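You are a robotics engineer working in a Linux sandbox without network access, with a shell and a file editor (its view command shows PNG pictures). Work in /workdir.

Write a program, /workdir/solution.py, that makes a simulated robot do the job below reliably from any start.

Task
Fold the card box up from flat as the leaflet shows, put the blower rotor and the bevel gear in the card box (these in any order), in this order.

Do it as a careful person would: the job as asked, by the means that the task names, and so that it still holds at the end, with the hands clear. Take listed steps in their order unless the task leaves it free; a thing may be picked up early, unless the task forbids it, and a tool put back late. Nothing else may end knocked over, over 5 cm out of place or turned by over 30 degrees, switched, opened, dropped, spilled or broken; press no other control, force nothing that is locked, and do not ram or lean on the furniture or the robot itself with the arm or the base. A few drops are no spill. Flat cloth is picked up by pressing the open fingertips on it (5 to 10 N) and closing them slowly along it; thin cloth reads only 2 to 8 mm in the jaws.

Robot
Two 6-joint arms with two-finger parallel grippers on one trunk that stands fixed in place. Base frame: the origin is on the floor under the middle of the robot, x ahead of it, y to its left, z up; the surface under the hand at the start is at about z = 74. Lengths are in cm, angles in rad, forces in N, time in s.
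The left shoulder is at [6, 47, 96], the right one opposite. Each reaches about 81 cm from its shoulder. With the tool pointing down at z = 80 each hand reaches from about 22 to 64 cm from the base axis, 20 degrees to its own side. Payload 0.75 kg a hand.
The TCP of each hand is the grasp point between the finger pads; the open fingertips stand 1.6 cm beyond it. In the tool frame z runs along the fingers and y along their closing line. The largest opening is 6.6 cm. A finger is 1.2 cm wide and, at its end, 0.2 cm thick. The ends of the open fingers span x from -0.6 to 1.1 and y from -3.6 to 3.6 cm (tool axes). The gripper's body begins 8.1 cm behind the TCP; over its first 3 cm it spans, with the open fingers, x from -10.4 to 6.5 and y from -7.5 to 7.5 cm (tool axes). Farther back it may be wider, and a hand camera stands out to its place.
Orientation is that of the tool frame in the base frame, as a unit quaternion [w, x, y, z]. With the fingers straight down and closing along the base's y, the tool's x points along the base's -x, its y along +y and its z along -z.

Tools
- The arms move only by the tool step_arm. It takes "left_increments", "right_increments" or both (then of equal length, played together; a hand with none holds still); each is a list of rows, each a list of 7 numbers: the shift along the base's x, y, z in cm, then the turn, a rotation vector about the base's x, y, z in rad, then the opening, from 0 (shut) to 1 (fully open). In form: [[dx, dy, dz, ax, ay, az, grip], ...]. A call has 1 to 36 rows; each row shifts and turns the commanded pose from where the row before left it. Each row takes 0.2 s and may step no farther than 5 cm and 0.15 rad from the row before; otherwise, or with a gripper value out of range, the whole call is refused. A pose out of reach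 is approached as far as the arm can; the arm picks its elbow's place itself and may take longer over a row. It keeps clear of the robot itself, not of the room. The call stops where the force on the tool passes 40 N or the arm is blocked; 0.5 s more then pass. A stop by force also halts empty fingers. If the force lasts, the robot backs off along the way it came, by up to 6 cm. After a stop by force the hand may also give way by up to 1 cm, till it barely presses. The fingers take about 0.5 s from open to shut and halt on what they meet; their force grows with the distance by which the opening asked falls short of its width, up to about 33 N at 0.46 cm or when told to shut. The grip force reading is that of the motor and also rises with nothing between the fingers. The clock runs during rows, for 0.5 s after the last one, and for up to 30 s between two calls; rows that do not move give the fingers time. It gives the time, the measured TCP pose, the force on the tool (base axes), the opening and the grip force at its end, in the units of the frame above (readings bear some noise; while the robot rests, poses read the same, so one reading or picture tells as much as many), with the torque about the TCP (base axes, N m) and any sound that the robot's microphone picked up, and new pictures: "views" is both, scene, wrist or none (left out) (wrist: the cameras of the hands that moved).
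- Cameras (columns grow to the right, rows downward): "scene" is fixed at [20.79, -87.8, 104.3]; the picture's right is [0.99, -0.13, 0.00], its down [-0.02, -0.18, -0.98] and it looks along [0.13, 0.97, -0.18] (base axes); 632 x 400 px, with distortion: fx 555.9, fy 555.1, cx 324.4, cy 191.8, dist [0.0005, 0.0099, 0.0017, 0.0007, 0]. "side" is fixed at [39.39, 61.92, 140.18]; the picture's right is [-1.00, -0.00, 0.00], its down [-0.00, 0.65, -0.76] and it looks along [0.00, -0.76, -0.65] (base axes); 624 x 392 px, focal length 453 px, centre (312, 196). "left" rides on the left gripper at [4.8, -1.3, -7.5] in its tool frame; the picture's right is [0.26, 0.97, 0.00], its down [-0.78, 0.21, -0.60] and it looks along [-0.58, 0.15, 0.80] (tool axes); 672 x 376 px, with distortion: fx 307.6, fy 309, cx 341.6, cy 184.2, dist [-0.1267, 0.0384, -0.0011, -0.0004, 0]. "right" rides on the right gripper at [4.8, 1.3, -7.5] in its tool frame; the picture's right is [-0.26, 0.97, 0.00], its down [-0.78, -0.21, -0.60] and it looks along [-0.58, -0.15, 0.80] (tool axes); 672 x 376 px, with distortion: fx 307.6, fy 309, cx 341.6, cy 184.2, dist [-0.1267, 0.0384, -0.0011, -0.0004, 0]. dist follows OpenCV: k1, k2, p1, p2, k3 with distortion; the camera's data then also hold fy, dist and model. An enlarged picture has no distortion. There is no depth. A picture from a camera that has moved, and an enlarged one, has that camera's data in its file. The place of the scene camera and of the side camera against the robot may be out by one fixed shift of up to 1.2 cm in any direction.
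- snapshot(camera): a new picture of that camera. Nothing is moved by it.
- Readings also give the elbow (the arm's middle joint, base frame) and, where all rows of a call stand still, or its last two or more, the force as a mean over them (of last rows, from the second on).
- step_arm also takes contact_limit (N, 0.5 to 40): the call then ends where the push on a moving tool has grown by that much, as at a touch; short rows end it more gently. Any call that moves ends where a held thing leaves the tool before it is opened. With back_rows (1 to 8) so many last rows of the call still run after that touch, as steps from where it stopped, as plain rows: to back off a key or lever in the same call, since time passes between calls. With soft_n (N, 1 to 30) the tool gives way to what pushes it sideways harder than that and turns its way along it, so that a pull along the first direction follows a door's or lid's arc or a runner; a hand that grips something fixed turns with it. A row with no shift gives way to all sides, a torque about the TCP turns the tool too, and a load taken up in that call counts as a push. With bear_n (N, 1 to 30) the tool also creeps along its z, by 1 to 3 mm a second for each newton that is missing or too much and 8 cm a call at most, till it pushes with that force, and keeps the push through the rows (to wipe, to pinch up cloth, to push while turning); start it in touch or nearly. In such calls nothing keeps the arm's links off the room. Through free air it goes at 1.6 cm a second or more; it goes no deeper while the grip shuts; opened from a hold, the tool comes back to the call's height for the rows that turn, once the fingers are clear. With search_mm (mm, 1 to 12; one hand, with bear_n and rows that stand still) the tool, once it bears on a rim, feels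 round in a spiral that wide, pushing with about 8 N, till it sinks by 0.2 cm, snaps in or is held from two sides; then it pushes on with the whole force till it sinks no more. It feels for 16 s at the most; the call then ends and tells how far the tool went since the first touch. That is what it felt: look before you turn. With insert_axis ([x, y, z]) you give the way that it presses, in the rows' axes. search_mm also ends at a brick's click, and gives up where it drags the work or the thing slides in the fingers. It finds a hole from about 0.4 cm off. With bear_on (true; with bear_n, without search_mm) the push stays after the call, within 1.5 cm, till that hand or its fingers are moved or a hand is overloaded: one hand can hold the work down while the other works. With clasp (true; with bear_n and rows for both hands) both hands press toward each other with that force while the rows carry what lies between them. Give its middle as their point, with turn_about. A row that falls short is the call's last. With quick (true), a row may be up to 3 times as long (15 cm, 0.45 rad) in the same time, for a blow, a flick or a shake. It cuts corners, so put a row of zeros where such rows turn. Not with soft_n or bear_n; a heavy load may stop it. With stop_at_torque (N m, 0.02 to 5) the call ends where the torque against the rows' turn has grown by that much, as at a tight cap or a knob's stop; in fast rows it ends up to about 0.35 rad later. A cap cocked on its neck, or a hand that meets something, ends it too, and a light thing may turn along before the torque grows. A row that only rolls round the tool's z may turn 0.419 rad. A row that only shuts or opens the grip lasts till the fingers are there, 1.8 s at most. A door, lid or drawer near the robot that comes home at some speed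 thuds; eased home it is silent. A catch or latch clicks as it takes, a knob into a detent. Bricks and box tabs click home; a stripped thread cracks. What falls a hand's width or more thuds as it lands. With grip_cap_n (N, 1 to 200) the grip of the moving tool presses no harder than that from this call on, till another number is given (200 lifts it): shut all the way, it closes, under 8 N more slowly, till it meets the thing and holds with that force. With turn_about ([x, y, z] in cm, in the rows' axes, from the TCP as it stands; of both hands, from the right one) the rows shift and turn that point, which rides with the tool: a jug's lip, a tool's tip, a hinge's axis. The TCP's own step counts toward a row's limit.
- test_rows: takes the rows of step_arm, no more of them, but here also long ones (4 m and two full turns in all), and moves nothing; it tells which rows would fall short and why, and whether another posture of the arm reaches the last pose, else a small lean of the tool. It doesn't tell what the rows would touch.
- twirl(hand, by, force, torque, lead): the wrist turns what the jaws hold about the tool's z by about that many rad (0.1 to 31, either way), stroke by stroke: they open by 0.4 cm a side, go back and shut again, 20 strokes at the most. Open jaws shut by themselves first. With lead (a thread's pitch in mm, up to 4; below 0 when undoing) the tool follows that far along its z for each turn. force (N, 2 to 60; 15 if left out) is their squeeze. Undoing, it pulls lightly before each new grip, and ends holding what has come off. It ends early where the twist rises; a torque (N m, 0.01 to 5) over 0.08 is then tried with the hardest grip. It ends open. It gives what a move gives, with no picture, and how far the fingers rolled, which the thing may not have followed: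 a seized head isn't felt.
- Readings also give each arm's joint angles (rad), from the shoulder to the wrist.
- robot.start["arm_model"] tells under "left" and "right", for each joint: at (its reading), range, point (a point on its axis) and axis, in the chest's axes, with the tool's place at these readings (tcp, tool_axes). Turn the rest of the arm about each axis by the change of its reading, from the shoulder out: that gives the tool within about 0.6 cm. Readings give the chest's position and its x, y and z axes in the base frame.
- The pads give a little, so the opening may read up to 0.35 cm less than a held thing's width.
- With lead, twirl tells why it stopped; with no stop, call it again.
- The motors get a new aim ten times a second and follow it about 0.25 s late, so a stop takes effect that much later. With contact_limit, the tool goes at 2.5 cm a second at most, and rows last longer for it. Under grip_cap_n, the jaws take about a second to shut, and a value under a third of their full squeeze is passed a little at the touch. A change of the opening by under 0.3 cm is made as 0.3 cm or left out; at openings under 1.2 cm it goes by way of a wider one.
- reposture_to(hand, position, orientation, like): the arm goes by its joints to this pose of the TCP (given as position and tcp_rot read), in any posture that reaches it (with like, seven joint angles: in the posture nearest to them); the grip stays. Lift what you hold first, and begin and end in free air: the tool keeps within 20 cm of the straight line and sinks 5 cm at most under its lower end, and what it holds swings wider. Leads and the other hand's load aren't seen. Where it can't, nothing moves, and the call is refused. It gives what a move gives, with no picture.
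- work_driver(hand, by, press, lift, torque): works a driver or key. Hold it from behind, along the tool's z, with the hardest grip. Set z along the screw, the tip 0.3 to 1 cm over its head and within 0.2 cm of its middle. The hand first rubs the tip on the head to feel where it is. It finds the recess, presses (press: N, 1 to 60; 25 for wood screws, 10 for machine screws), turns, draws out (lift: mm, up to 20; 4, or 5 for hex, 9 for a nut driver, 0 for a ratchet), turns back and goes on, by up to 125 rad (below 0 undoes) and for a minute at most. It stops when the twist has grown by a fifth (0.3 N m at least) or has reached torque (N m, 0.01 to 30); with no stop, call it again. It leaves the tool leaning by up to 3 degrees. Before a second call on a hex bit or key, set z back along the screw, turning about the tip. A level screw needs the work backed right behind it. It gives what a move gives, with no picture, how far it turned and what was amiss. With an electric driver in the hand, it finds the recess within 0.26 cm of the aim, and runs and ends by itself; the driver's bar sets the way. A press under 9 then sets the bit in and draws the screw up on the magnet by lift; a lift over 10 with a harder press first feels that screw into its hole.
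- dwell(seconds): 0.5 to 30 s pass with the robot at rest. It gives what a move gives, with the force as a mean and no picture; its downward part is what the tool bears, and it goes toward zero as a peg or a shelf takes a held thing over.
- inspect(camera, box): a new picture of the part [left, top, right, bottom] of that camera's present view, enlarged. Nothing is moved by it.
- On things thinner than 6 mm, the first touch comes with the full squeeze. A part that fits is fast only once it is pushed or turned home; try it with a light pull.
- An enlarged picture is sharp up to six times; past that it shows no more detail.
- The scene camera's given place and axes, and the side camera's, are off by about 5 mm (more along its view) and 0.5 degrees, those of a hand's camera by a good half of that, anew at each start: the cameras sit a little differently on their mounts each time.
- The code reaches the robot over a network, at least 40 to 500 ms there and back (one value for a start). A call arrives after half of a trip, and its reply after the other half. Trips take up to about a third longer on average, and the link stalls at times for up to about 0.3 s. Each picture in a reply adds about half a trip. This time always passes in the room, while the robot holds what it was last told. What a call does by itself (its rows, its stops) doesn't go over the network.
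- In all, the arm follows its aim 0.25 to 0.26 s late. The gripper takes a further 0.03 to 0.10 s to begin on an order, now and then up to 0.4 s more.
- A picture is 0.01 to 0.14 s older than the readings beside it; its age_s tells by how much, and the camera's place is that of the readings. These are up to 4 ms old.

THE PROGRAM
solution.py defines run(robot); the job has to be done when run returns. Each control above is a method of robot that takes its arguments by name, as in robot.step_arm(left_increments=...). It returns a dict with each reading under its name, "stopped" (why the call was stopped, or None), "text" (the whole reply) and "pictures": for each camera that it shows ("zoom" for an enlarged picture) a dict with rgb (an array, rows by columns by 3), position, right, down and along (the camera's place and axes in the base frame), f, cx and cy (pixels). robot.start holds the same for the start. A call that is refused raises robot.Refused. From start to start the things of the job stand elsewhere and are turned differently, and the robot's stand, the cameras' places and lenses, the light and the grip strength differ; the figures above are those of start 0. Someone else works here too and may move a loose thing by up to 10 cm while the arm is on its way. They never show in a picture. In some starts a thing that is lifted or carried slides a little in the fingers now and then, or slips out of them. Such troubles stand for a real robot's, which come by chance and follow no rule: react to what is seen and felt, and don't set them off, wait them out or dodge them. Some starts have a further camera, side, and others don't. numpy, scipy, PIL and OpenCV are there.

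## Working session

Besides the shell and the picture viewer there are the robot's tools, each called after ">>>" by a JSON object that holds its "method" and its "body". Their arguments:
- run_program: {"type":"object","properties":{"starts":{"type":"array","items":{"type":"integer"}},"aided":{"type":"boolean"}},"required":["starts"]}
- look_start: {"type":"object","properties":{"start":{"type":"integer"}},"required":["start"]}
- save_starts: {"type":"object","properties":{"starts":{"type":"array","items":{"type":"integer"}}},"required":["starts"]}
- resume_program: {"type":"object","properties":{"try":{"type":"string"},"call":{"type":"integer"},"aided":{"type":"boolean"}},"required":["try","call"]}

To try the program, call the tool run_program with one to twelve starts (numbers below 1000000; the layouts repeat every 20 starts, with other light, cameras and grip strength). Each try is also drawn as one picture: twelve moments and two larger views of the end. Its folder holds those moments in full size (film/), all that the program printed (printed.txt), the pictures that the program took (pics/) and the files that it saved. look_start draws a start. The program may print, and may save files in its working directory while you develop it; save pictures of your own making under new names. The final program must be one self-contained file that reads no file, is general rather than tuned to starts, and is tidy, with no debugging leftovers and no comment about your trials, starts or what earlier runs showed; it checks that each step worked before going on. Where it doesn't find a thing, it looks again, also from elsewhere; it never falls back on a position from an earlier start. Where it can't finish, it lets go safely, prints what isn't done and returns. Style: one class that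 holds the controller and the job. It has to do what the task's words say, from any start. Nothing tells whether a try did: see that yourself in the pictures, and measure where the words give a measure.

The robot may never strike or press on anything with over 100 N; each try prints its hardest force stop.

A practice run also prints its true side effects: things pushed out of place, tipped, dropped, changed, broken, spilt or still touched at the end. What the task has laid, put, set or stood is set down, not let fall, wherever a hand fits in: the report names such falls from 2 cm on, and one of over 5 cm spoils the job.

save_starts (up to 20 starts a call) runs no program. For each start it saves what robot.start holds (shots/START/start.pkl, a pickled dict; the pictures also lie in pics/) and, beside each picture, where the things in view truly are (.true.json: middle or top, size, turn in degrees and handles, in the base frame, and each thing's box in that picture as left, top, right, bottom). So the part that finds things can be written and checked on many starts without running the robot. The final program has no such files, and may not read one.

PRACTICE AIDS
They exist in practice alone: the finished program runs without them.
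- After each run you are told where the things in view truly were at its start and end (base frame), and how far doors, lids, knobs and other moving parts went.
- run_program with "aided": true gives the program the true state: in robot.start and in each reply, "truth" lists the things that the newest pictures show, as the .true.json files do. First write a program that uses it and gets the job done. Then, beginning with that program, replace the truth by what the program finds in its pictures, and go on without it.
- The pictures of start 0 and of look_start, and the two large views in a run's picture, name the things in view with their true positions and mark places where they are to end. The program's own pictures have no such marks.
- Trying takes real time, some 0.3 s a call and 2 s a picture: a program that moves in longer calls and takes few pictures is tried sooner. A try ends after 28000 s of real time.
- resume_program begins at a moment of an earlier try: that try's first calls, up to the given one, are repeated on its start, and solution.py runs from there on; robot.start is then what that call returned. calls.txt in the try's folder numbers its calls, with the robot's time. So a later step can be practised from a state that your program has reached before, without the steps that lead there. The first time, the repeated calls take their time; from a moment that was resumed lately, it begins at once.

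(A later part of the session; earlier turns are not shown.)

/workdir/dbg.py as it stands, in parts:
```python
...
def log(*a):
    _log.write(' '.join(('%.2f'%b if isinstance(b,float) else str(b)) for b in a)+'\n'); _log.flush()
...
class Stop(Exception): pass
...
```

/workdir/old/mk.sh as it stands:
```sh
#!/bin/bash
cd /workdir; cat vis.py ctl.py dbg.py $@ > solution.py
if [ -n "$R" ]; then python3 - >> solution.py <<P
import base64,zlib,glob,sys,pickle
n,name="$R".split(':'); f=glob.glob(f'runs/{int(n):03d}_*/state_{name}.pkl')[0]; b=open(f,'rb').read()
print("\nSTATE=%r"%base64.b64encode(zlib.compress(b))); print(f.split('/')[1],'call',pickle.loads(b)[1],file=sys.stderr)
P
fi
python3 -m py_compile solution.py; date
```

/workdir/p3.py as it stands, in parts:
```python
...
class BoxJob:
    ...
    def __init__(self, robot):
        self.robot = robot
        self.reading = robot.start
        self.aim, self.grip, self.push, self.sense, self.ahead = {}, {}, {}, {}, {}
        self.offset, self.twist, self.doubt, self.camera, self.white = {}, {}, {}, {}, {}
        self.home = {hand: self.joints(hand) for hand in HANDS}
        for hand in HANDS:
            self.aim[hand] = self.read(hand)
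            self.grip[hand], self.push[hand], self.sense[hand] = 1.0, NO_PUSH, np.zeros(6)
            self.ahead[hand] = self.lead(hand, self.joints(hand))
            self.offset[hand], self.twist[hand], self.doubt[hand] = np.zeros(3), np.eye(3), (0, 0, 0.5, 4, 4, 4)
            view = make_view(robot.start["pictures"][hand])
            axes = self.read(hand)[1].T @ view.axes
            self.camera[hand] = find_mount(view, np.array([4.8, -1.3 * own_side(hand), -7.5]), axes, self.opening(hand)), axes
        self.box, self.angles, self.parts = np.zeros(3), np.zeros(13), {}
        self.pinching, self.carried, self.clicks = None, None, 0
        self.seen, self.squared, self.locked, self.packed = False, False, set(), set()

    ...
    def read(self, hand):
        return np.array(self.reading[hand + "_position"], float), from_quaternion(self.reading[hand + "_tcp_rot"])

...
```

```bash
        if max(map(float, re.findall(r"short by ([0-9.]+) cm", self.reading["text"])), default=0) > 1:
            raise RuntimeError("a pose was out of reach")

    def go(self, hand, point=None, axes=None, grip=None, push=None, **options):
        self.move(**{hand: [(point, axes, grip, push)]}, **options)

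    def keep(self, seconds):
        """Hold a fold: the longer a crease is held, the less it springs back."""
        self.take(self.robot.dwell(seconds=seconds))

    def anchor(self, hand, axes=1):
        """Take the place where a pressing hand has stuck as its aim, along these axes. Returns how far off it was."""
        miss = (self.pose(hand)[0] - self.target(hand)[0]) * axes
        self.aim[hand] = self.aim[hand][0] + miss, self.aim[hand][1]
        self.ahead[hand] = self.ahead[hand] - np.r_[miss, 0, 0, 0]
        return np.linalg.norm(miss)

    def settle(self, hand, point, axes):
        """Go to a pose in free air, and correct what is left."""
        for _ in range(3):
            now, now_axes = self.pose(hand)
            if np.linalg.norm(point - now) < 0.15 and np.linalg.norm(rotvec(axes @ now_axes.T)) < 0.01:
                return
            self.go(hand, point, axes)

    def travel(self, hand, point, axes, grip, height=12):
        """Up, across and down."""
        if self.pinching == hand:
            self.pinching = None
            self.move(**{hand: [(None, None, 0.45, NO_PUSH), (), ()]})
        start, start_axes = self.target(hand)
        high = [np.r_[p[:2], max(p[2], TABLE + height)] for p in (start, point)]
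        halfway = [((high[0] + high[1]) / 2, DOWN)] if np.linalg.norm(rotvec(axes @ start_axes.T)) > 2.2 else []
        self.move(**{hand: [(None, None, None, NO_PUSH), (high[0],), *halfway, (high[1], axes, grip), (point,)]})

    def withdraw(self, hand, distance):
        """Lift a hand off the box and take it at least this far from the box's middle, to its own side."""
        side, now = own_side(hand), self.local(self.pose(hand)[0])
        if now[1] * side < distance - 2 or now[2] < 12:
            self.travel(hand, self.world([0, distance * side, 16]), self.tool(90 * side, 0, 15 * side), 1)

    # ---- Looking ----

    def hand_view(self, hand):
        reply = self.robot.snapshot(camera=hand)
        self.heard(reply)  #D
        view = make_view(reply["pictures"][hand], self.white.get(hand, (1, 1, 1)))
        mount_view(view, *self.pose(hand), *self.camera[hand], self.opening(hand))
        if hand not in self.white:
            self.white[hand] = table_colour(view)
            sort_colours(view, view.rgb / np.float32(self.white[hand]))
        return view

    def match(self, hand, views, poses, box_sd, loose, guesses):
        """Update the box's pose, the loose creases' angles and the hand's own error from its views.

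        Each guess names other angles that creases may have; the one that suits the pictures best is kept.
        """
        angle_sd = np.zeros(13)
        angle_sd[list(loose)] = list(loose.values())
        fits = [fit_box(views, pose, self.changed(guess), box_sd, angle_sd, self.doubt[hand]) for pose in poses for guess in guesses]
        fit = min(fits, key=lambda fit: fit.cost)
        self.matched(hand, views, poses, box_sd, angle_sd, guesses, fits, fit)  #D
        if fit.wrong > WORST_MATCH:
            raise RuntimeError("the box does not look as it should")
        self.box, self.angles = fit.box, fit.angles
        self.offset[hand] = self.offset[hand] + fit.views[0].pivot - views[0].pivot
        self.twist[hand] = fit.views[0].axes @ views[0].axes.T @ self.twist[hand]
        if fit.edges > 80:
            self.doubt[hand] = (0, 0, 0.25, 1, 1, 0.5)
        return fit.views

    def look(self, hand, box_sd=(0.7, 0.7, 2), loose=None, guesses=({},)):
        self.offset[hand] = self.offset[hand] / 2
        self.match(hand, [self.hand_view(hand)], [self.box], box_sd, loose or {}, guesses)

    def view_end(self, end, side, loose, guesses=({},)):
        """Look at one end of the box from above."""
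        hand, spot = hand_at(end), [3 * side, 8 * end, 17]
        choice = self.first_reachable(hand, [spot, [0, 6 * end, 17]], [(90 * end, 0, lean * end) for lean in range(12, 40, 4)])
        self.travel(hand, self.world(spot), self.tool(*choice), 1)
        self.look(hand, (1, 1, 3), loose, guesses)

    def clear_hands(self):
        """Let go of the box and lift both hands straight up. A part in the hand is kept."""
        if self.carried and self.opening("right") < 2.5:
            self.carried = None
        self.pinching = None
        for hand in HANDS:
            point = self.target(hand)[0]
            if point[2] < TABLE + 14:
                grip = None if self.carried and hand == "right" else max(self.grip[hand], 0.45)
                self.move(**{hand: [(None, None, None, NO_PUSH), (point + 0.3 * EZ, None, grip), (), (np.r_[point[:2], TABLE + 16],)]})

    def views_from(self, *stations):
        """Pictures from high over the table, with the hands at each of these (x, left y, right y)."""
        views = {hand: [] for hand in HANDS}
        for x, *ys in stations:
            grips = 1, None if self.carried else 1
            self.move(**{hand: [(np.array([x, y, TABLE + 26]), turn(EY, 20) @ DOWN, grip)] for hand, y, grip in zip(HANDS, ys, grips)})
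            for hand in HANDS:
                views[hand].append(self.hand_view(hand))
        return views

    def survey(self, stations):
        """Find the box, the state of its folds and the parts."""
        self.clear_hands()
        views = self.views_from(*stations)
        loose = {index: 5 for index in range(1, 13) if abs(self.angles[index]) > 10}
        poses = search_box(views["left"], self.angles)
        views["left"] = self.match("left", views["left"], poses, (3, 3, 6), loose, self.states())
        try:
            views["right"] = self.match("right", views["right"], [self.box], (0.3, 0.3, 0.3), {}, [{}])
        except RuntimeError:
            log('right view unmatched')  #D
        for name in PARTS.keys() - self.packed - {self.carried}:
            score, place = max((find_part(view, name) for view in views["left"] + views["right"]), key=lambda found: found[0])
            log(' part', name, score, place, self.T.get(name, {}).get('centre'))  #D
            if score < 0.55:
                raise RuntimeError(f"the {name} is not in sight")
            self.parts[name] = place
        self.seen = True

    def states(self):
        """The ways in which the step that is under way may have left the creases."""
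        for side in WALLS:
            if self.angles[wall(side)] < 62:
                return [{wall(side): angle} for angle in (0, 20, 50, 80)]
        for side, end in EARS:
            if self.angles[ear(side, end)] < 62:
                return [{ear(side, end): angle} for angle in (-5, 40, 80)]
        for end in {-1, 1} - self.locked:
            return [flap(end, *angles) for angles in ((0, 0, 0), (20, 5, 0), (50, 24, 3), (52, 56, 37), (90, 85, 95))]
        return [{}]

    # ---- Holding and shifting the card ----

    def hover(self, hand, spots, least, most=37, grip=0.0):
        """Bring a hand over the first of these spots that it can press on, leaning away from the other hand."""
        s = own_side(hand)
        options = ((spot, (90 * s, 0, lean * s, 1.5 * (lean - least) * s)) for spot in spots for lean in range(least, most + 1, 3))
        for (x, y), choice in options:
            if all(self.reaches(hand, self.world(point), self.tool(*choice)) for point in ([x, y, -3], [x + 2, y, -3], [x, y, 9])):
                log(' hover', hand, (x, y), choice)  #D
                self.travel(hand, self.world([x, y, 9]), self.tool(*choice), 1, 9)
                self.look(hand)
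                axes = self.tool(*choice)
                self.go(hand, self.by_finger([x, y, 7], axes, EX, 0), axes, grip)
                self.go(hand, self.by_finger([x, y, 1.3], axes, EX, 0), axes, grip)
                return
        log(' unreachable', hand, spots, self.box)  #D
        raise RuntimeError("the card lies out of reach")

    def bear(self, newtons, *hands):
        """From just over the card, put the fingertips down and keep them pressing."""
        self.move(rebase=False, **{hand: [(self.target(hand)[0] - 0.9 * EZ,), (None, None, None, -newtons * EZ)] for hand in hands})
        for _ in range(3):
            if max([self.anchor(hand, EZ) for hand in hands]) < 0.1:
                break
            self.move(rebase=False, **{hand: [()] for hand in hands})

    def ease(self, hand):
        self.move(**{hand: [(None, None, None, NO_PUSH), (self.target(hand)[0] + EZ,)]})

    def clamp(self, hand):
        """From just over the card, press it down firmly. The reading holds the joints' friction as well."""
        self.bear(17, hand)
        for _ in range(3):
            lack = 25 - self.force(hand)[2]
            if abs(lack) < 2.5:
                break
            self.go(hand, push=self.push[hand] - np.clip(lack, -6, 6) * EZ, rebase=False)
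        self.show(hand, 'clamp %s' % self.push[hand])  #D

    def drag(self, goal, *hands):
        """Drag the card to a new pose under the fingertips that press on it; it takes two hands to turn it."""
        spots = {hand: self.local(self.pose(hand)[0]) for hand in hands}
        start, ways = self.box.copy(), {hand: [] for hand in hands}
        change = (np.array(goal) - start) * [1, 1, len(hands) > 1]
        for t in np.linspace(0, 1, 5):
            self.box = start + change * t + np.r_[0.6 * unit(change[:2]), 0] * t
            for hand in hands:
                ways[hand].append(self.world(spots[hand]) * [1, 1, 0] + self.target(hand)[0] * EZ)
        self.move(speed=0.9, rebase=False, **{
            hand: [(None, None, None, -10 * EZ)] + [(b, None, None, 3.3 * unit(b - a) - 10 * EZ) for a, b in zip(way, way[1:])]
            + [(), (None, None, None, -10 * EZ)] for hand, way in ways.items()})
        self.box = start + change
        for hand in hands:
            self.anchor(hand)
            self.show(hand, 'slid %s' % self.box)  #D

    def hold(self, hand, spot, x, least=28, most=37, grip=0.0, firm=False):
        """Press the card down at this spot, and drag it till its middle is at this x and clear of the tray."""
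        goal = np.array([x, self.clear_of_tray(24.5, 17), 0])
        now = self.local(self.pose(hand)[0])
        self.withdraw(other(hand), 12 if hand == "right" else 22)
        if np.linalg.norm(now[:2] - spot) > 2 or now[2] > 1.5 or self.force(hand)[2] < 8 or not self.push[hand].any():
            self.hover(hand, [spot], least, most, grip)
        elif firm or np.linalg.norm((goal - self.box)[:2]) > 1.3:
            self.ease(hand)
        else:
            return
        if np.linalg.norm((goal - self.box)[:2]) > 1.3:
            self.bear(12, hand)
            self.drag(goal, hand)
            self.ease(hand)
        self.clamp(hand) if firm else self.bear(12, hand)
        self.show(hand, 'hold')  #D

    def slide_blank(self):
        """Slide and turn the flat blank with both hands, till it lies across in front of the robot."""
        self.hover("left", [(0, 7), (3, 7)], 13)
        self.hover("right", [(0, -7), (0, -14), (0, -20)], 19, 31)
        self.bear(10, *HANDS)
        self.drag([32, self.clear_of_tray(24.5, 17), 0], *HANDS)
        self.move(**{hand: [(None, None, None, NO_PUSH), (self.target(hand)[0] + 9 * EZ,), (None, None, 1)] for hand in HANDS})
        self.look("left", (1.5, 1.5, 4))

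    def pinch_wall(self, hand):
        """Take the back wall between the fingers, upright."""
        if self.pinching == hand and self.opening(hand) > 0.08:
            return
        s = own_side(hand)
        spot = np.array([6.85, 3.5 * s, 3.2])
        self.withdraw(other(hand), 22)
        choice = self.first_reachable(hand, [spot, spot + 9 * EZ], [(90 * s, 1, lean * s) for lean in range(18, 35, 4)])
        self.travel(hand, self.world(spot + [-2, 0, 9]), self.tool(*choice), 1)
        self.look(hand, (1, 1, 3), {wall(side): 2 for side in WALLS if self.angles[wall(side)] > 10})
        axes = self.tool(*choice)
        self.pinching = hand
        self.move(grip_cap_n=200, **{hand: [(self.world(spot) - 5 * axes[:, 2], axes, 0.6), (self.world(spot),), (None, None, 0), ()]})
        self.show(hand, 'pinched')  #D
        if self.opening(hand) < 0.08:
            raise RuntimeError("the fingers missed the wall")

    def carry(self, hand, goal):
        """Slide and turn the box to this pose by the wall that the hand pinches, and keep it down on the table."""
        if np.linalg.norm((goal - self.box) * [1, 1, 0.2]) > 1.3:
            (point, axes), spot, frame = self.target(hand), self.local(self.pose(hand)[0]), self.frame()
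            self.box = np.array(goal, float)
            there = np.r_[self.world(spot)[:2], point[2]], self.frame() @ frame.T @ axes
            self.move(speed=1.5, spin=0.06, rebase=False, **{hand: [(None, None, None, NO_PUSH), there]})
        self.go(hand, push=-7 * EZ, rebase=False)
        self.show(hand, 'carried')  #D

    def straighten(self):
        """Bring a partly folded box that lies askew or far off back in front of the robot."""
        hand = "left" if self.box[1] > 2 else "right"
        self.pinch_wall(hand)
        self.carry(hand, [32, self.clear_of_tray(24.5, 17), 0])
        self.view_end(own_side(hand), 0, {})

    # ---- The long walls ----

    def wall_tool(self, side, points, lean_x, lean_y):
        return self.first_reachable("left", points, [(yaw, lean_x * side, lean) for lean in (lean_y, lean_y + 10) for yaw in (90, 80, 70, 60)])

    def open_wall(self, side):
        """Catch a flat wall's edge with one finger's tip and turn it up, so that it springs back to a gap over the table."""
        self.hold("right", (0.5 * side, -13.5), 32 if side > 0 else 37.5, grip=1, firm=True)
        choice = self.wall_tool(side, [[10.2 * side, -9.3, 1], [6 * side, -9.3, 4], [11 * side, -9.3, 7]], 9, 8)

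        def at(radius, height):
            return self.by_finger([(6.65 + radius) * side, -9.3, height], self.tool(*choice), side * EX)

        self.travel("left", at(WALL_LENGTH - 1, 8), self.tool(*choice), 1, 9)
        self.look("left", (1, 1, 3))
        axes, inward, down = self.tool(*choice), -side * self.frame() @ EX, self.push["right"] * EZ
        self.go("left", at(WALL_LENGTH + 0.45, 3), axes)
        self.settle("left", at(WALL_LENGTH + 0.45, 0.6), axes)
        self.move(rebase=False, left=[(at(WALL_LENGTH + 0.45, 0), axes), (None, None, None, -7 * EZ)])
        floor = (self.pose("left")[0] - at(0, 0))[2]
        self.show('left', 'down %.2f' % floor)  #D
        way = [(at(WALL_LENGTH, floor), None, None, n * inward - d * EZ) for n, d in ((5, 9), (10, 9), (10, 7), (10, 5), (10, 3), (10, 1))]
        for a in (2, 5, 9, 14, 20, 26, 32, 38, 44, 50, 56):
            radial, tangent = inward * cos(a) - EZ * sin(a), inward * sin(a) + EZ * cos(a)
            way.append((at(WALL_LENGTH * cos(a), floor + WALL_LENGTH * sin(a)), None, None,
                        10 * min(1, 1.25 - a / 80) * radial + 3 * min(a / 10, 1) * tangent))
        for step in way:
            self.move(rebase=False, left=[step], right=[(None, None, None, down - 0.6 * step[3] * [1, 1, 0])])
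            self.miss('left')  #D
        self.move(rebase=False, right=[(None, None, None, down)],
                  left=[(at(WALL_LENGTH + 1, WALL_LENGTH * sin(56)), None, None, NO_PUSH), (at(WALL_LENGTH + 1.5, 7),)])
        self.aim["left"] = self.read("left")
        self.look("left", (0.7, 0.7, 3), {wall(side): 8}, [{wall(side): a} for a in (2, 14, 26)])
        if self.angles[wall(side)] < 10:
            self.angles[wall(side)] = min(self.angles[wall(side)], 2)

    def raise_wall(self, side):
        """Put one finger under a wall's raised edge and carry the wall well past upright, from where it springs back."""
        index = wall(side)
        self.hold("right", (-1.2 * side, -9.2), 32 if side > 0 else 37.5)
        choice = self.wall_tool(side, [[10.5 * side, -2.5, 1], [3 * side, -2.5, 6], [-1.5 * side, -2.5, 2]], 14, 12)
        down = self.push["right"] * EZ

        def carrying(a, gap=-0.25):
            if a > 75:
                radius, height = (WALL_LENGTH - 1.35) * cos(a) + 0.15 * sin(a), (WALL_LENGTH - 1.35) * sin(a) - 0.15 * cos(a)
            else:
                below = min(1.35, WALL_LENGTH * sin(a) - 0.15)
                radius, height = WALL_LENGTH * cos(a) - below * 0.25 + gap, WALL_LENGTH * sin(a) - below
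            return self.by_finger([(6.65 + radius) * side, -2.5, HALF_CARD + height], self.tool(*choice), side * EX)

        def bend(angles, shares):
            pushes = [share * WALL_MOMENT / (WALL_LENGTH - 1.35 * (a > 75)) * (EZ * cos(a) - side * self.frame() @ EX * sin(a))
                      for a, share in zip(angles, shares)]
            self.move(speed=1.2, rebase=False, left=[(carrying(a), None, None, push) for a, push in zip(angles, pushes)],
                      right=[(None, None, None, down - 0.8 * push * [1, 1, 0]) for push in pushes])
            self.miss('left')  #D

        self.travel("left", carrying(self.angles[index], 0.8) + 7 * EZ, self.tool(*choice), 1, 7)
        self.look("left", loose={index: 3})
        start = self.angles[index]
        self.go("left", carrying(start, 0.8) + 3 * EZ, self.tool(*choice))
        self.settle("left", carrying(start, 0.8), self.tool(*choice))
        for part in np.array_split(np.linspace(start, 145, 18), 3):
            bend(part, np.minimum((part - start) / 25, 1))
        self.keep(14)
        self.miss('left')  #D
        bend(np.linspace(145, 87, 7), np.linspace(0.8, 0, 7))
        self.move(left=[(carrying(75, 1), None, None, NO_PUSH), (carrying(75, 1) + 4 * EZ,)])
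        ears = [ear(side, end) for end in (-1, 1)]
        self.look("left", (1, 1, 4), {index: 6, **dict.fromkeys(ears, 3)}, [{}, {index: 60}, {index: 85, **dict.fromkeys(ears, -8)}])

    def square_walls(self, end):
        """Push the long walls, which sag outward as their ears are folded, upright again."""
        hand = hand_at(end)
        if not self.push[other(hand)].any():
            self.hover(other(hand), [(0, -3 * end)], 16, 28, 1)
            self.bear(12, other(hand))
        for side in WALLS:
            choice = self.first_reachable(hand, [[3 * side, 7 * end, 3], [6 * side, 7 * end, 9]],
                                          [(90 * end, 0, lean * end) for lean in range(18, 40, 3)])
            axes = self.tool(*choice)
            start, stop = (self.by_finger([x * side, 7 * end, 4], axes, side * EX) for x in (9.6, 6.75))
            self.travel(hand, start, axes, 1, 9)
            self.go(hand, stop, push=-1.5 * side * self.frame() @ EX, speed=1, rebase=False)
            self.keep(2)
            self.miss(hand)  #D
            self.move(**{hand: [((start + stop) / 2, None, None, NO_PUSH), (start + 5 * EZ,)]})
            self.angles[wall(side)] = 86
        self.squared = True

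    # ---- The ears ----

    def fold_ear(self, side, end, peak=136):
        """Push an ear round its crease with one fingertip, low down and near its end, so that its wall stays put."""
        hand, index, x = hand_at(end), ear(side, end), 31 if side > 0 else 37
        if end > 0:
            self.hold("right", (1.2, -9.2), x)
        else:
            self.hold("left", (0, 3), x, 16, 22, grip=1)
        self.view_end(end, side, {wall(1): 4, wall(-1): 4, ear(1, end): 5, ear(-1, end): 5})

        def arc(angle):
            reach = np.interp(angle, (0, 70), (5.1, 4.6))
            return self.on_panel(index, [8.2 * side, (10.5 + reach) * end, 0], {index: angle, wall(side): 85})

        def at(angle, opening, newtons):
            axes = self.tool(choice[0], side * np.interp(angle, (20, 110), (8, -12)), *choice[2:])
            push = newtons * self.frame() @ unit(arc(angle + 1) - arc(angle))
            return self.by_finger(arc(angle), axes, side * EX, opening), axes, opening / OPEN, push

        def ahead(angle):
            return at(angle, np.interp(angle, (0, 50, 90, 112), (5, 2.4, 2.4, 0)), 2 * (angle > -10))

        choice = self.first_reachable(hand, [arc(90), arc(peak) + [1, -1.5 * end, 0]],
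                                      [((102 - lean) * end, -12 * side, lean * end, (lean - 12) * end) for lean in range(12, 40, 4)])
        start, axes, grip, _ = ahead(-28)
        self.travel(hand, start + 7 * EZ, axes, grip)
        self.go(hand, start, speed=2)
        for part in np.array_split(np.linspace(-16, peak, 16), 4):
            self.move(rebase=False, **{hand: [ahead(a) for a in part]})
            self.miss(hand)  #D
        self.keep(10)
        self.move(**{hand: [at(a, 0, 0) for a in np.linspace(peak - 15, 65, 5)]})
        self.view_end(end, side, {wall(side): 4, index: 8}, [{index: a} for a in (0, 45, 85)])

    # ---- The end walls ----

    def view_flap(self, end, *guesses):
        self.view_end(end, 0, {**flap(end, 5, 6, 6), ear(1, end): 4, ear(-1, end): 4}, [flap(end, *guess) for guess in guesses])

    def crease_flap(self, end, lift=3.0):
        """Lift the box a little by its wall, put a finger under an end flap, raise the flap and bend its top over."""
        hand, holder, choice = hand_at(end), hand_at(-end), (0, 0, 35 * end)
        self.pinch_wall(holder)
        self.carry(holder, [32, self.clear_of_tray(24.5, 17) if end < 0 else self.clear_of_tray(11.8, 7), 0])
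        held = self.target(holder)[0]

        def at(point):
            return self.by_finger(point + 3 * EX, self.tool(*choice), end * EY), self.tool(*choice), 1

        def carrying(rise, roll):
            slope = max(rise + roll, 55)
            return self.on_flap(end, rise, roll, 23.77) - 2 * np.array([0, end * cos(slope), sin(slope)])

        def bend(states, newtons, shift=0.0):
            way, back, grip = [], [], self.target(holder)[0]
            for k, state in enumerate(states, 1):
                self.box[1] += shift / len(states)
                push = newtons * self.frame() @ unit(carrying(*np.add(state, 1)) - carrying(*state))
                way.append((*at(carrying(*state)), push))
                back.append((grip + shift * k / len(states) * EY, None, None, -7 * EZ - 0.8 * push * [1, 1, 0]))
            self.move(speed=1.5, rebase=False, **{hand: way, holder: back})
            self.miss(hand)  #D

        self.view_flap(end, self.angles[outer(end):][:3])
        self.travel(hand, *at(np.array([0, 25 * end, 6])), 8)
        self.go(hand, *at(np.array([0, 25 * end, 1.2])), speed=2)
        self.go(holder, held + lift * EZ, push=NO_PUSH, speed=1)
        self.show(holder, 'lifted')  #D
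        self.go(hand, *at(carrying(0, 0) + (lift - 0.2) * EZ), speed=1)
        self.miss(hand)  #D
        steps = np.linspace(0, 1, 7)[1:]
        self.move(rebase=False, **{hand: [(*at(carrying(30 * t, 0) + lift * (1 - t) * EZ), 1.5 * t * EZ) for t in steps],
                                   holder: [(held + lift * (1 - t) * EZ, None, None, -7 * t * EZ) for t in steps]})
        self.miss(hand)  #D
        bend(((38, 4), (48, 8)), 2.5)
        bend(((58, 13), (68, 20)), 2.5, self.clear_of_tray(13, 10) - self.box[1] if end < 0 else 0)
        bend(((78, 30), (85, 43), (88, 58), (88, 72)), 2.5)
        self.keep(5)
        bend(((78, 62), (64, 50), (50, 38), (42, 28)), 0)
        self.go(hand, self.world([0, 17 * end, 15]))
        self.view_flap(end, (0, 0, 0), (18, 3, 0), (50, 24, 3))

    def roll_flap(self, end):
        """Push an end flap over the ears with the inner finger, then pinch the doubled wall and push its tabs home."""
        hand, holder = hand_at(end), hand_at(-end)
        goal = [32, self.clear_of_tray(13, 10) if end < 0 else self.clear_of_tray(11.8, 7), 0]
        self.pinch_wall(holder)
        self.carry(holder, goal)
        self.view_flap(end, self.angles[outer(end):][:3])
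        axes = self.tool(*self.first_reachable(hand, [[0, 8 * end, 7], [0, 9 * end, 0]], [(0, 0, lean * end) for lean in (3, 6)]))

        def at(point, opening=OPEN):
            return self.by_finger(point, axes, -end * EY, opening), axes, opening / OPEN

        def face(rise, roll):
            return self.on_flap(end, rise, roll, 22.0)

        def pushing(rise, roll):
            opening = OPEN if roll < 105 else np.interp(roll, (105, 170), (12.5, 11.3)) - face(rise, roll)[1] * end
            return (*at(face(rise, roll), min(opening, OPEN)), 4 * self.frame() @ unit(face(rise, roll + 1) - face(rise, roll)))

        edge = self.on_panel(outer(end) + 2, [0, 23.77 * end, HALF_CARD], {})
        if self.angles[outer(end) + 2] < 60:
            outside = np.array([0, (max(edge[1] * end, 14) + 1.8) * end, edge[2] - 1.6])
            self.travel(hand, *at(outside + 4.6 * EZ), 15)
            self.go(hand, *at(outside))
            for states in (((55, 50), (63, 64), (70, 78), (78, 88)), ((83, 96), (86, 104), (87, 114), (87, 124)),
                           ((87, 134), (87, 144), (88, 154), (88, 164))):
                self.move(speed=1.0, rebase=False, **{hand: [pushing(*state) for state in states]})
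                self.miss(hand)  #D
        else:
            self.travel(hand, self.world([0, 10.2 * end, 8]), axes, 0.7)
        self.lock_tabs(end, axes)

    def lock_tabs(self, end, axes):
        """Pinch an end wall low down till it is shut, then drag its inner side down so that the tabs drop into their slots."""
        hand, self.clicks = hand_at(end), 0
        for x in (0, 3, -3):
            self.go(hand, self.world([x, 10.3 * end, 1.4]), axes, 3.6 / OPEN, NO_PUSH, speed=1.5, grip_cap_n=200)
            self.move(rebase=False, **{hand: [(None, None, 0), (), (), ()]})
            self.show(hand, 'shut')  #D
            self.anchor(hand)
            middle = self.pose(hand)[0]
            self.move(rebase=False, grip_cap_n=10, **{hand: [(), (None, None, None, -10 * EZ), (middle - 0.4 * EZ,), ()]})
            self.show(hand, 'down')  #D
            self.move(grip_cap_n=200, **{hand: [(middle, None, 3.6 / OPEN, NO_PUSH), ()]})
            if self.clicks >= 2:
                break
        self.move(**{hand: [(None, None, 0.7), (self.world([0, 9.5 * end, 11]),)]})
        if self.clicks:
            axes = self.tool(90 * end, 0, 4 * end)
            top = middle + self.frame() @ [-x, -0.55 * end, 0] + (TABLE + 6.7 - middle[2]) * EZ
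            self.go(hand, top + 2.5 * EZ, axes, 0)
            self.settle(hand, top + 0.8 * EZ, axes)
            self.bear(16, hand)
            self.show(hand, 'top')  #D
        self.view_flap(end, (50, 24, 3), (52, 56, 37), (90, 85, 95))
        if self.angles[outer(end) + 2] < 60:
            self.squared = False
        elif self.clicks:
            self.locked.add(end)
            self.angles = self.changed({**flap(end, 90, 85, 95), ear(1, end): 90, ear(-1, end): 90})

    # ---- The parts ----

    def part_tool(self, name):
        """Tool axes for taking a part and for setting it down; they differ by a turn about the vertical only."""
        spot = [*PLACES[name], 0]
        _, _, lean = self.first_reachable("right", [spot, spot + 10 * EZ], [(-90, 0, -lean) for lean in range(12, 29, 4)])
        place = self.local(self.parts[name]) * [1, 1, 0]
        return self.tool(*self.first_reachable("right", [place, place + 9 * EZ], [(-90, 0, lean, swing) for swing in (0, 20, 40, 60)])), lean

    def pick_part(self, name):
        self.withdraw("left", 22)
        axes, self.lean = self.part_tool(name)
        for height in (14, 7, 7):
            aim = self.parts[name] + 1.5 * EZ - (height - 1.5) / -axes[2, 2] * axes[:, 2]
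            self.travel("right", aim, axes, 1, 0 if np.linalg.norm(self.pose("right")[0] - aim) < 9 else 14)
            score, place = find_part(self.hand_view("right"), name)
            log(' part', name, score, place, self.T.get(name, {}).get('centre')); self.save_view()  #D
            if score < 0.6:
                raise RuntimeError(f"the {name} is not where it was")
            moved, self.parts[name] = np.linalg.norm(place - self.parts[name]), place
            if height < 10 and moved < 1.2:
                break
        self.go("right", place + 4 * EZ, axes, 6.1 / OPEN)
        self.settle("right", place + 3.6 * EZ, axes)
        self.go("right", place + 0.1 * EZ, speed=1.2)
        touch = self.pose("right")[0]
        self.show('right', 'touch %s' % (touch - place))  #D
        if touch[2] > TABLE + 1.25:
            raise RuntimeError(f"a finger has landed on something beside the {name}")
        self.go("right", np.r_[place[:2], touch[2] + 0.2])
        self.carried = name
        self.move(grip_cap_n=20, right=[(None, None, 0), (), (), (), (), ()])
        self.show('right', 'gripped %s' % (self.pose('right')[0] - place))  #D
        self.foot = self.pose("right")[0][2] - TABLE
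        self.go("right", place + 4 * EZ, speed=1.5)
        self.zoom('side', place, 10)  #D
        if self.opening("right") < 2.5:
            raise RuntimeError(f"the {name} was not caught")

    def place_part(self, name):
        x, y = PLACES[name]
        self.travel("right", self.world([0, -11, 13]), self.tool(-90, 0, self.lean), None, 12)
        self.look("right", (1, 1, 3))
        axes = self.tool(-90, 0, self.lean)
        self.go("right", self.world([x, y, 10]), axes)
        self.go("right", self.world([x, y, self.foot + 1]), speed=1.5)
        if self.opening("right") < 2.5:
            raise RuntimeError(f"the {name} has slipped out")
        self.go("right", self.world([x, y, self.foot - 0.4]), speed=0.5)
        self.show('right', 'set')  #D
        self.carried = None
        self.move(grip_cap_n=200, right=[(None, None, (self.opening("right") + 1.1) / OPEN), (), ()])
        self.move(speed=2, right=[(self.world([x, y, 10]),), (self.world([x, y - 2, 13]), None, 1)])
        score, place = find_part(self.hand_view("right"), name)
        log(' part', name, score, place, self.T.get(name, {}).get('centre')); self.save_view()  #D
        if score < 0.5 or (abs(self.local(place)[:2]) > [5, 8.5]).any():
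            raise RuntimeError(f"the {name} is not in the box")
        self.packed.add(name)

    # ---- The whole job ----

    def next_step(self):
        """The first step that is not done yet, as a method and its arguments."""
        askew = abs(self.box[2]) > 12 or abs(self.box[0] - 34) > 7
        if self.angles[wall(1)] < 10:
            if abs(self.box[2]) > 6 or np.linalg.norm(self.box[:2] - [32, self.clear_of_tray(24.5, 17)]) > 2.5:
                return (self.slide_blank,)
        elif askew and len(self.locked) < 2:
            return (self.straighten,)
        for side in WALLS:
            if self.angles[wall(side)] < 62:
                return self.open_wall if self.angles[wall(side)] < 10 else self.raise_wall, side
        for side, end in EARS:
            if self.angles[ear(side, end)] < 62:
                return self.fold_ear, side, end
        for end in (-1, 1):
            if end not in self.locked:
                if not self.squared:
                    return self.square_walls, end
                return self.crease_flap if self.angles[outer(end)] < 35 else self.roll_flap, end
        for name in PARTS:
            if name not in self.packed:
                return self.place_part if self.carried == name else self.pick_part, name
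        return None

    def work(self):
        """Do step after step. Returns why the job could not be finished, or None."""
        stations = itertools.cycle([((28, 26, -8), (28, 4, -28)), ((36, 16, -18), (25, 10, -22)), ((38, 30, -4), (38, 0, -34))])
        tries, trouble = collections.Counter(), "a step would not work"
        while True:
            step = self.next_step() if self.seen else (self.survey,)
            if step is None:
                return None
            tries[step] += 1
            if tries[step] > (20 if step == (self.survey,) else 6):
                return trouble
            self.mark(step)  #D
            try:
                step[0](*step[1:]) if self.seen else self.survey(next(stations))
            except (RuntimeError, self.robot.Refused) as error:
                self.failed(error)  #D
                trouble, self.seen = str(error), False

    def finish(self, trouble):
        """Set down what is still held, take the hands away and say how far the job got."""
        for _ in range(3):
            try:
                if self.carried and self.opening("right") > 2.5:
                    self.travel("right", self.parts[self.carried] + self.foot * EZ, self.pose("right")[1], None)
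                self.carried = None
                self.clear_hands()
                self.move(**{hand: [(np.array([30, 26 * own_side(hand), TABLE + 24]), DOWN, 1)] for hand in HANDS})
                break
            except (RuntimeError, self.robot.Refused):
                continue
        left = ["the box is not fully folded"] * (len(self.locked) < 2)
        left += [f"the {name} is not in the box" for name in PARTS if name not in self.packed]
        print(f"Not done: {'; '.join(left)} ({trouble})." if left else "The box is folded and both parts are in it.")


def run(robot):
    job = BoxJob(robot)
    job.finish(job.work())
E
cat > dbg.py <<'E'


import pickle, traceback
np.set_printoptions(precision=2,suppress=True,linewidth=200,legacy='1.25')
_log=open('log.txt','w')
def log(*a):
    _log.write(' '.join(('%.2f'%b if isinstance(b,float) else str(b)) for b in a)+'\n'); _log.flush()
NAMES=['card box','front wall','back wall','right front ear','left front ear','right back ear','left back ear','right outer wall','right wall top','right inner wall','left outer wall','left wall top','left inner wall']
SHORT='b F B rf lf rb lb Ro Rt Ri Lo Lt Li'.split()
def angs(a): return ' '.join(f'{n}{v:.0f}' for n,v in zip(SHORT,a) if abs(v)>=.5)
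def overlay(view,box,angles):
    im=np.clip(255*(np.maximum(view.rgb[:,:,::-1],0)/255.)**.7,0,255).astype(np.uint8).copy()
    pl=place_panels(box,angles); P=np.einsum("nij,nj->ni",pl[0][RIM_PANEL],RIM_POINT)+pl[1][RIM_PANEL]
    for p in project(view,P[::2]):
        if abs(p).max()<2000: cv2.circle(im,tuple(np.int32(p*8)),5,(0,0,255),-1,cv2.LINE_AA,3)
    panel,points,normal,err=match_edges(view,pl,3)
    for p,e in zip(project(view,points),err): cv2.circle(im,tuple(np.int32(p*8)),9,(0,200,0) if abs(e)<1.5 else (0,255,255),-1,cv2.LINE_AA,3)
    return im
def pack(v): return dict(K=v.K,eye=v.eye,axes=v.axes,pivot=v.pivot,rgb=np.clip(v.rgb,0,255).round().astype(np.uint8),valid=v.valid)
class Stop(Exception): pass
class Job(BoxJob):
    until=None; nofail=False
    def __init__(s,robot):
        s.T={}; s.n=0; s.k=0; s.heard(robot.start); BoxJob.__init__(s,robot)
    def heard(s,r):
        for t in r.get('truth') or []: s.T[t['name'].replace('card box ','')]=t
        odd=[l for l in r['text'].split('\n') if l and not l.startswith(('time_s','left_','right_','chest','left joints','right joints')) and 'it has an f' not in l and l!=getattr(s,'_st',0)]
        for l in odd:
            if l.startswith('stops so far'): s._st=l
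        if odd and r is not getattr(getattr(s,'robot',None),'start',r): log('  #',odd)
    def tbox(s): b=s.T['card box']; return np.array([*b['centre'][:2],b['yaw']+90])
    def tang(s): return np.array([0]+[s.T[n]['now'] if n in s.T else np.nan for n in NAMES[1:]])
    def ang(s): return angs(s.tang())+f" box{s.tbox()} t{s.T['card box']['tilt']}" if 'card box' in s.T else ''
    def show(s,h,tag=''):
        p,R=s.pose(h); z=s.frame().T@R[:,2]
        log('',tag,f"t{s.reading['time_s']:.0f}",h[0],s.local(p).round(1),'F',(s.frame().T@s.force(h)).round(),'op %.1f/%.0f'%(s.opening(h),s.reading[h+'_grasp_force']),'|',s.ang())
    def miss(s,h):
        log('   m',(s.frame().T@(s.pose(h)[0]-s.target(h)[0])).round(1),(s.frame().T@s.force(h)).round(),s.local(s.pose(h)[0]).round(1),'H%.0f'%s.force(other(h))[2],s.ang())
    def hand_view(s,h):
        s._v=BoxJob.hand_view(s,h); return s._v
    def save_view(s):
        s.n+=1; pickle.dump(dict(views=[pack(s._v)],T=s.T),open(f'look{s.n:03d}.pkl','wb')); cv2.imwrite(f'fit{s.n:03d}.jpg',overlay(s._v,s.box,s.angles))
    def matched(s,h,views,poses,box_sd,angle_sd,guesses,fits,fit):
        s.n+=1; T='card box' in s.T
        pickle.dump(dict(views=[pack(v) for v in views],hand=h,poses=poses,angles=s.angles,guesses=guesses,box_sd=box_sd,angle_sd=angle_sd,doubt=s.doubt[h],truth=(s.tbox(),s.tang()) if T else None),open(f'look{s.n:03d}.pkl','wb'))
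        w=np.degrees(rotvec(fit.views[0].axes@views[0].axes.T@s.twist[h])).round(1)
        log(f' look{s.n}',h[0],' '.join('%.0f+%.0f/%d'%(1000*f.wrong,1000*(f.cost-f.wrong),f.edges) for f in sorted(fits,key=lambda f:f.cost)[:3]),'box',(fit.box-(s.tbox() if T else 0)).round(1),'dz %.2f'%(s.offset[h]+fit.views[0].pivot-views[0].pivot)[2],'w',w,angs(fit.angles))
        cv2.imwrite(f'fit{s.n:03d}.jpg',overlay(fit.views[0],fit.box,fit.angles))
    def failed(s,e):
        log('FAILED',repr(e),[f.name+':%d'%f.lineno for f in traceback.extract_tb(e.__traceback__)][1:],s.ang()); s.zoom('side',s.world([0,0,3]),28)
        if s.nofail: raise Stop()
    def zoom(s,cam,p,r=12):
        if cam not in s.robot.start['pictures']: cam='scene'
        c=s.robot.start['pictures'][cam]
        d=np.array(p)-c['position']; z=d@c['along']; u=c['cx']+c['f']*(d@c['right'])/z; v=c['cy']+c['f']*(d@c['down'])/z
        H,W=c['rgb'].shape[:2]; h=min(c['f']*r/z,H/2-1); w=h*W/H; u=np.clip(u,w,W-w); v=np.clip(v,h,H-h)
        q=s.robot.inspect(camera=cam,box=[int(u-w),int(v-h),int(u+w),int(v+h)]); s.heard(q); s.n+=1
        cv2.imwrite(f'fit{s.n:03d}.jpg',np.clip(255*(q['pictures']['zoom']['rgb'][:,:,::-1]/255.)**.7,0,255).astype(np.uint8)); log(' pic',s.n)
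    def mark(s,step):
        s.k+=1; name=step[0].__name__+' '+' '.join(map(str,step[1:]))
        d={k:v for k,v in s.__dict__.items() if k not in('robot','_v','until','nofail')}; d['reading']={k:v for k,v in s.reading.items() if k!='pictures'}; d['k']=s.k-1
        pickle.dump((d,s.robot.calls,{k:v for k,v in s.robot.start.items() if k!='pictures'},{c:{k:(v if k!='rgb' else np.zeros(v.shape[:2]+(0,))) for k,v in p.items()} for c,p in s.robot.start['pictures'].items()}),open(f'state_{s.k}.pkl','wb'))
        log(f'STEP {s.k}',name,'call',s.robot.calls,'t%.0f'%s.reading['time_s'],'|',s.ang())
        if s.until and name.startswith(s.until): raise Stop()
class Counted:
    def __init__(s,robot): s.r=robot; s.calls=0; s.start=robot.start; s.Refused=robot.Refused
    def __getattr__(s,n):
        def f(**k): s.calls+=n in('step_arm','dwell'); return getattr(s.r,n)(**k)
        return f
def begin(robot):
    if 'STATE' not in globals(): return Job(robot)
    import base64,zlib
    d,robot.calls,start,pics=pickle.loads(zlib.decompress(base64.b64decode(STATE))); robot.start=dict(start,pictures=pics)
    x=Job.__new__(Job); x.__dict__.update(d); x.robot=robot; return x
def run_(x):
    t=x.work(); x.finish(t); log('END',t,x.ang(),[x.T.get(n,{}).get('centre') for n in PARTS])
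def run(robot):
    try:
        x=begin(Counted(robot)); x.__dict__.update(globals().get('OPT',{})); run_(x)
    except Stop: log('stop')
    except Exception: log(traceback.format_exc()[-900:])
E
cat > mk.sh <<'E'
#!/bin/bash
# [R=run:start:step] [OPT="dict(...)"] mk.sh [extra files]
cd /workdir; cat p1.py p2.py p3.py dbg.py $@ > solution.py
[ -n "$OPT" ] && echo "OPT=$OPT" >> solution.py
if [ -n "$R" ]; then python3 - >> solution.py <<P
import base64,zlib,glob,sys,pickle
n,st,name="$R".split(':'); f=f'runs/{int(n):03d}_start{st}/state_{name}.pkl'; b=open(f,'rb').read()
print("\nSTATE=%r"%base64.b64encode(zlib.compress(b))); print(f.split('/')[1],'call',pickle.loads(b)[1],file=sys.stderr)
P
fi
python3 -m py_compile solution.py; python3 -m pyflakes solution.py 2>/dev/null; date
E
grep -n "calls" old/dbg.py | head; head -20 runs/063_start10/calls.txt | cut -c1-150; grep -c . runs/063_start10/calls.txt; tail -5 runs/063_start10/calls.txt | cut -c1-150; python3 -c "import pyflakes"
```

```text
53:        pickle.dump((d,s.robot.calls,{k:v for k,v in s.robot.start.items() if k!='pictures'},{c:{k:(v if k!='rgb' else np.zeros(v.shape[:2]+(0,))) for k,v in p.items()} for c,p in s.robot.start['pictures'].items()}),open(f'state_{name}.pkl','wb')); log('MARK',name,'call',s.robot.calls)
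55:    def __init__(s,robot): s.r=robot; s.calls=0; s.start=robot.start; s.Refused=robot.Refused
57:        def f(**k): s.calls+=1; return getattr(s.r,n)(**k)
62:    d,robot.calls,start,pics=pickle.loads(zlib.decompress(base64.b64decode(STATE))); robot.start=dict(start,pictures=pics)
1 4.4 s step_arm
2 4.7 s snapshot
3 6.6 s step_arm
4 7.7 s step_arm
5 12.1 s step_arm
6 12.4 s snapshot
7 14.2 s step_arm
8 15.4 s step_arm
9 16.8 s step_arm
10 17.8 s step_arm
11 20.9 s step_arm
12 23.3 s step_arm
13 23.6 s snapshot
14 25.9 s step_arm
15 26.1 s snapshot
16 27.4 s step_arm
17 28.8 s step_arm
18 30.4 s step_arm
19 31.4 s step_arm
20 32.3 s step_arm
241
237 423.2 s step_arm
238 425.9 s dwell
239 426.2 s inspect
240 428.5 s step_arm
241 428.8 s inspectTraceback (most recent call last):
  File "<string>", line 1, in <module>
    import pyflakes
ModuleNotFoundError: No module named 'pyflakes'
```

```bash
cd /workdir && python3 - <<'P'
s=open('dbg.py').read()
s=s.replace("s.calls+=n in('step_arm','dwell')","s.calls+=1")
s=s.replace("until=None; nofail=False","until=None; maxfail=4; maxrep=3; tmax=1100")
s=s.replace("        if s.nofail: raise Stop()","        s.nf=getattr(s,'nf',0)+1\n        if s.nf>=s.maxfail: raise Stop()")
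s=s.replace("'until','nofail')","'until','maxfail','maxrep','tmax','nf','rep')")
s=s.replace("        if s.until and name.startswith(s.until): raise Stop()","        s.rep=getattr(s,'rep',[])+[name]\n        if s.until and name.startswith(s.until) or s.reading['time_s']>s.tmax or (s.rep.count(name)>s.maxrep and name!='survey '): raise Stop()")
open('dbg.py','w').write(s)
s=open('p3.py').read()
s=s.replace("""        self.pinching, self.carried, self.clicks = None, None, 0
""","""        self.pinching, self.clicks = None, 0
        self.carried, self.lean, self.foot = None, 0, 0.0
""")
open('p3.py','w').write(s)
P
cat > sum.sh <<'E'
#!/bin/bash
# sum.sh run [pattern]: short account of each start of a run
cd /workdir; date
for d in runs/$(printf %03d $1)_start*; do echo "== $d"; grep -E "${2:-^STEP|FAILED|^END|Error|^stop|  #|Traceback}" $d/log.txt | cut -c1-${W:-170}; done
E
chmod +x sum.sh; OPT="dict(until='open_wall')" ./mk.sh
```

```text
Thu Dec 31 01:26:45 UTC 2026
```

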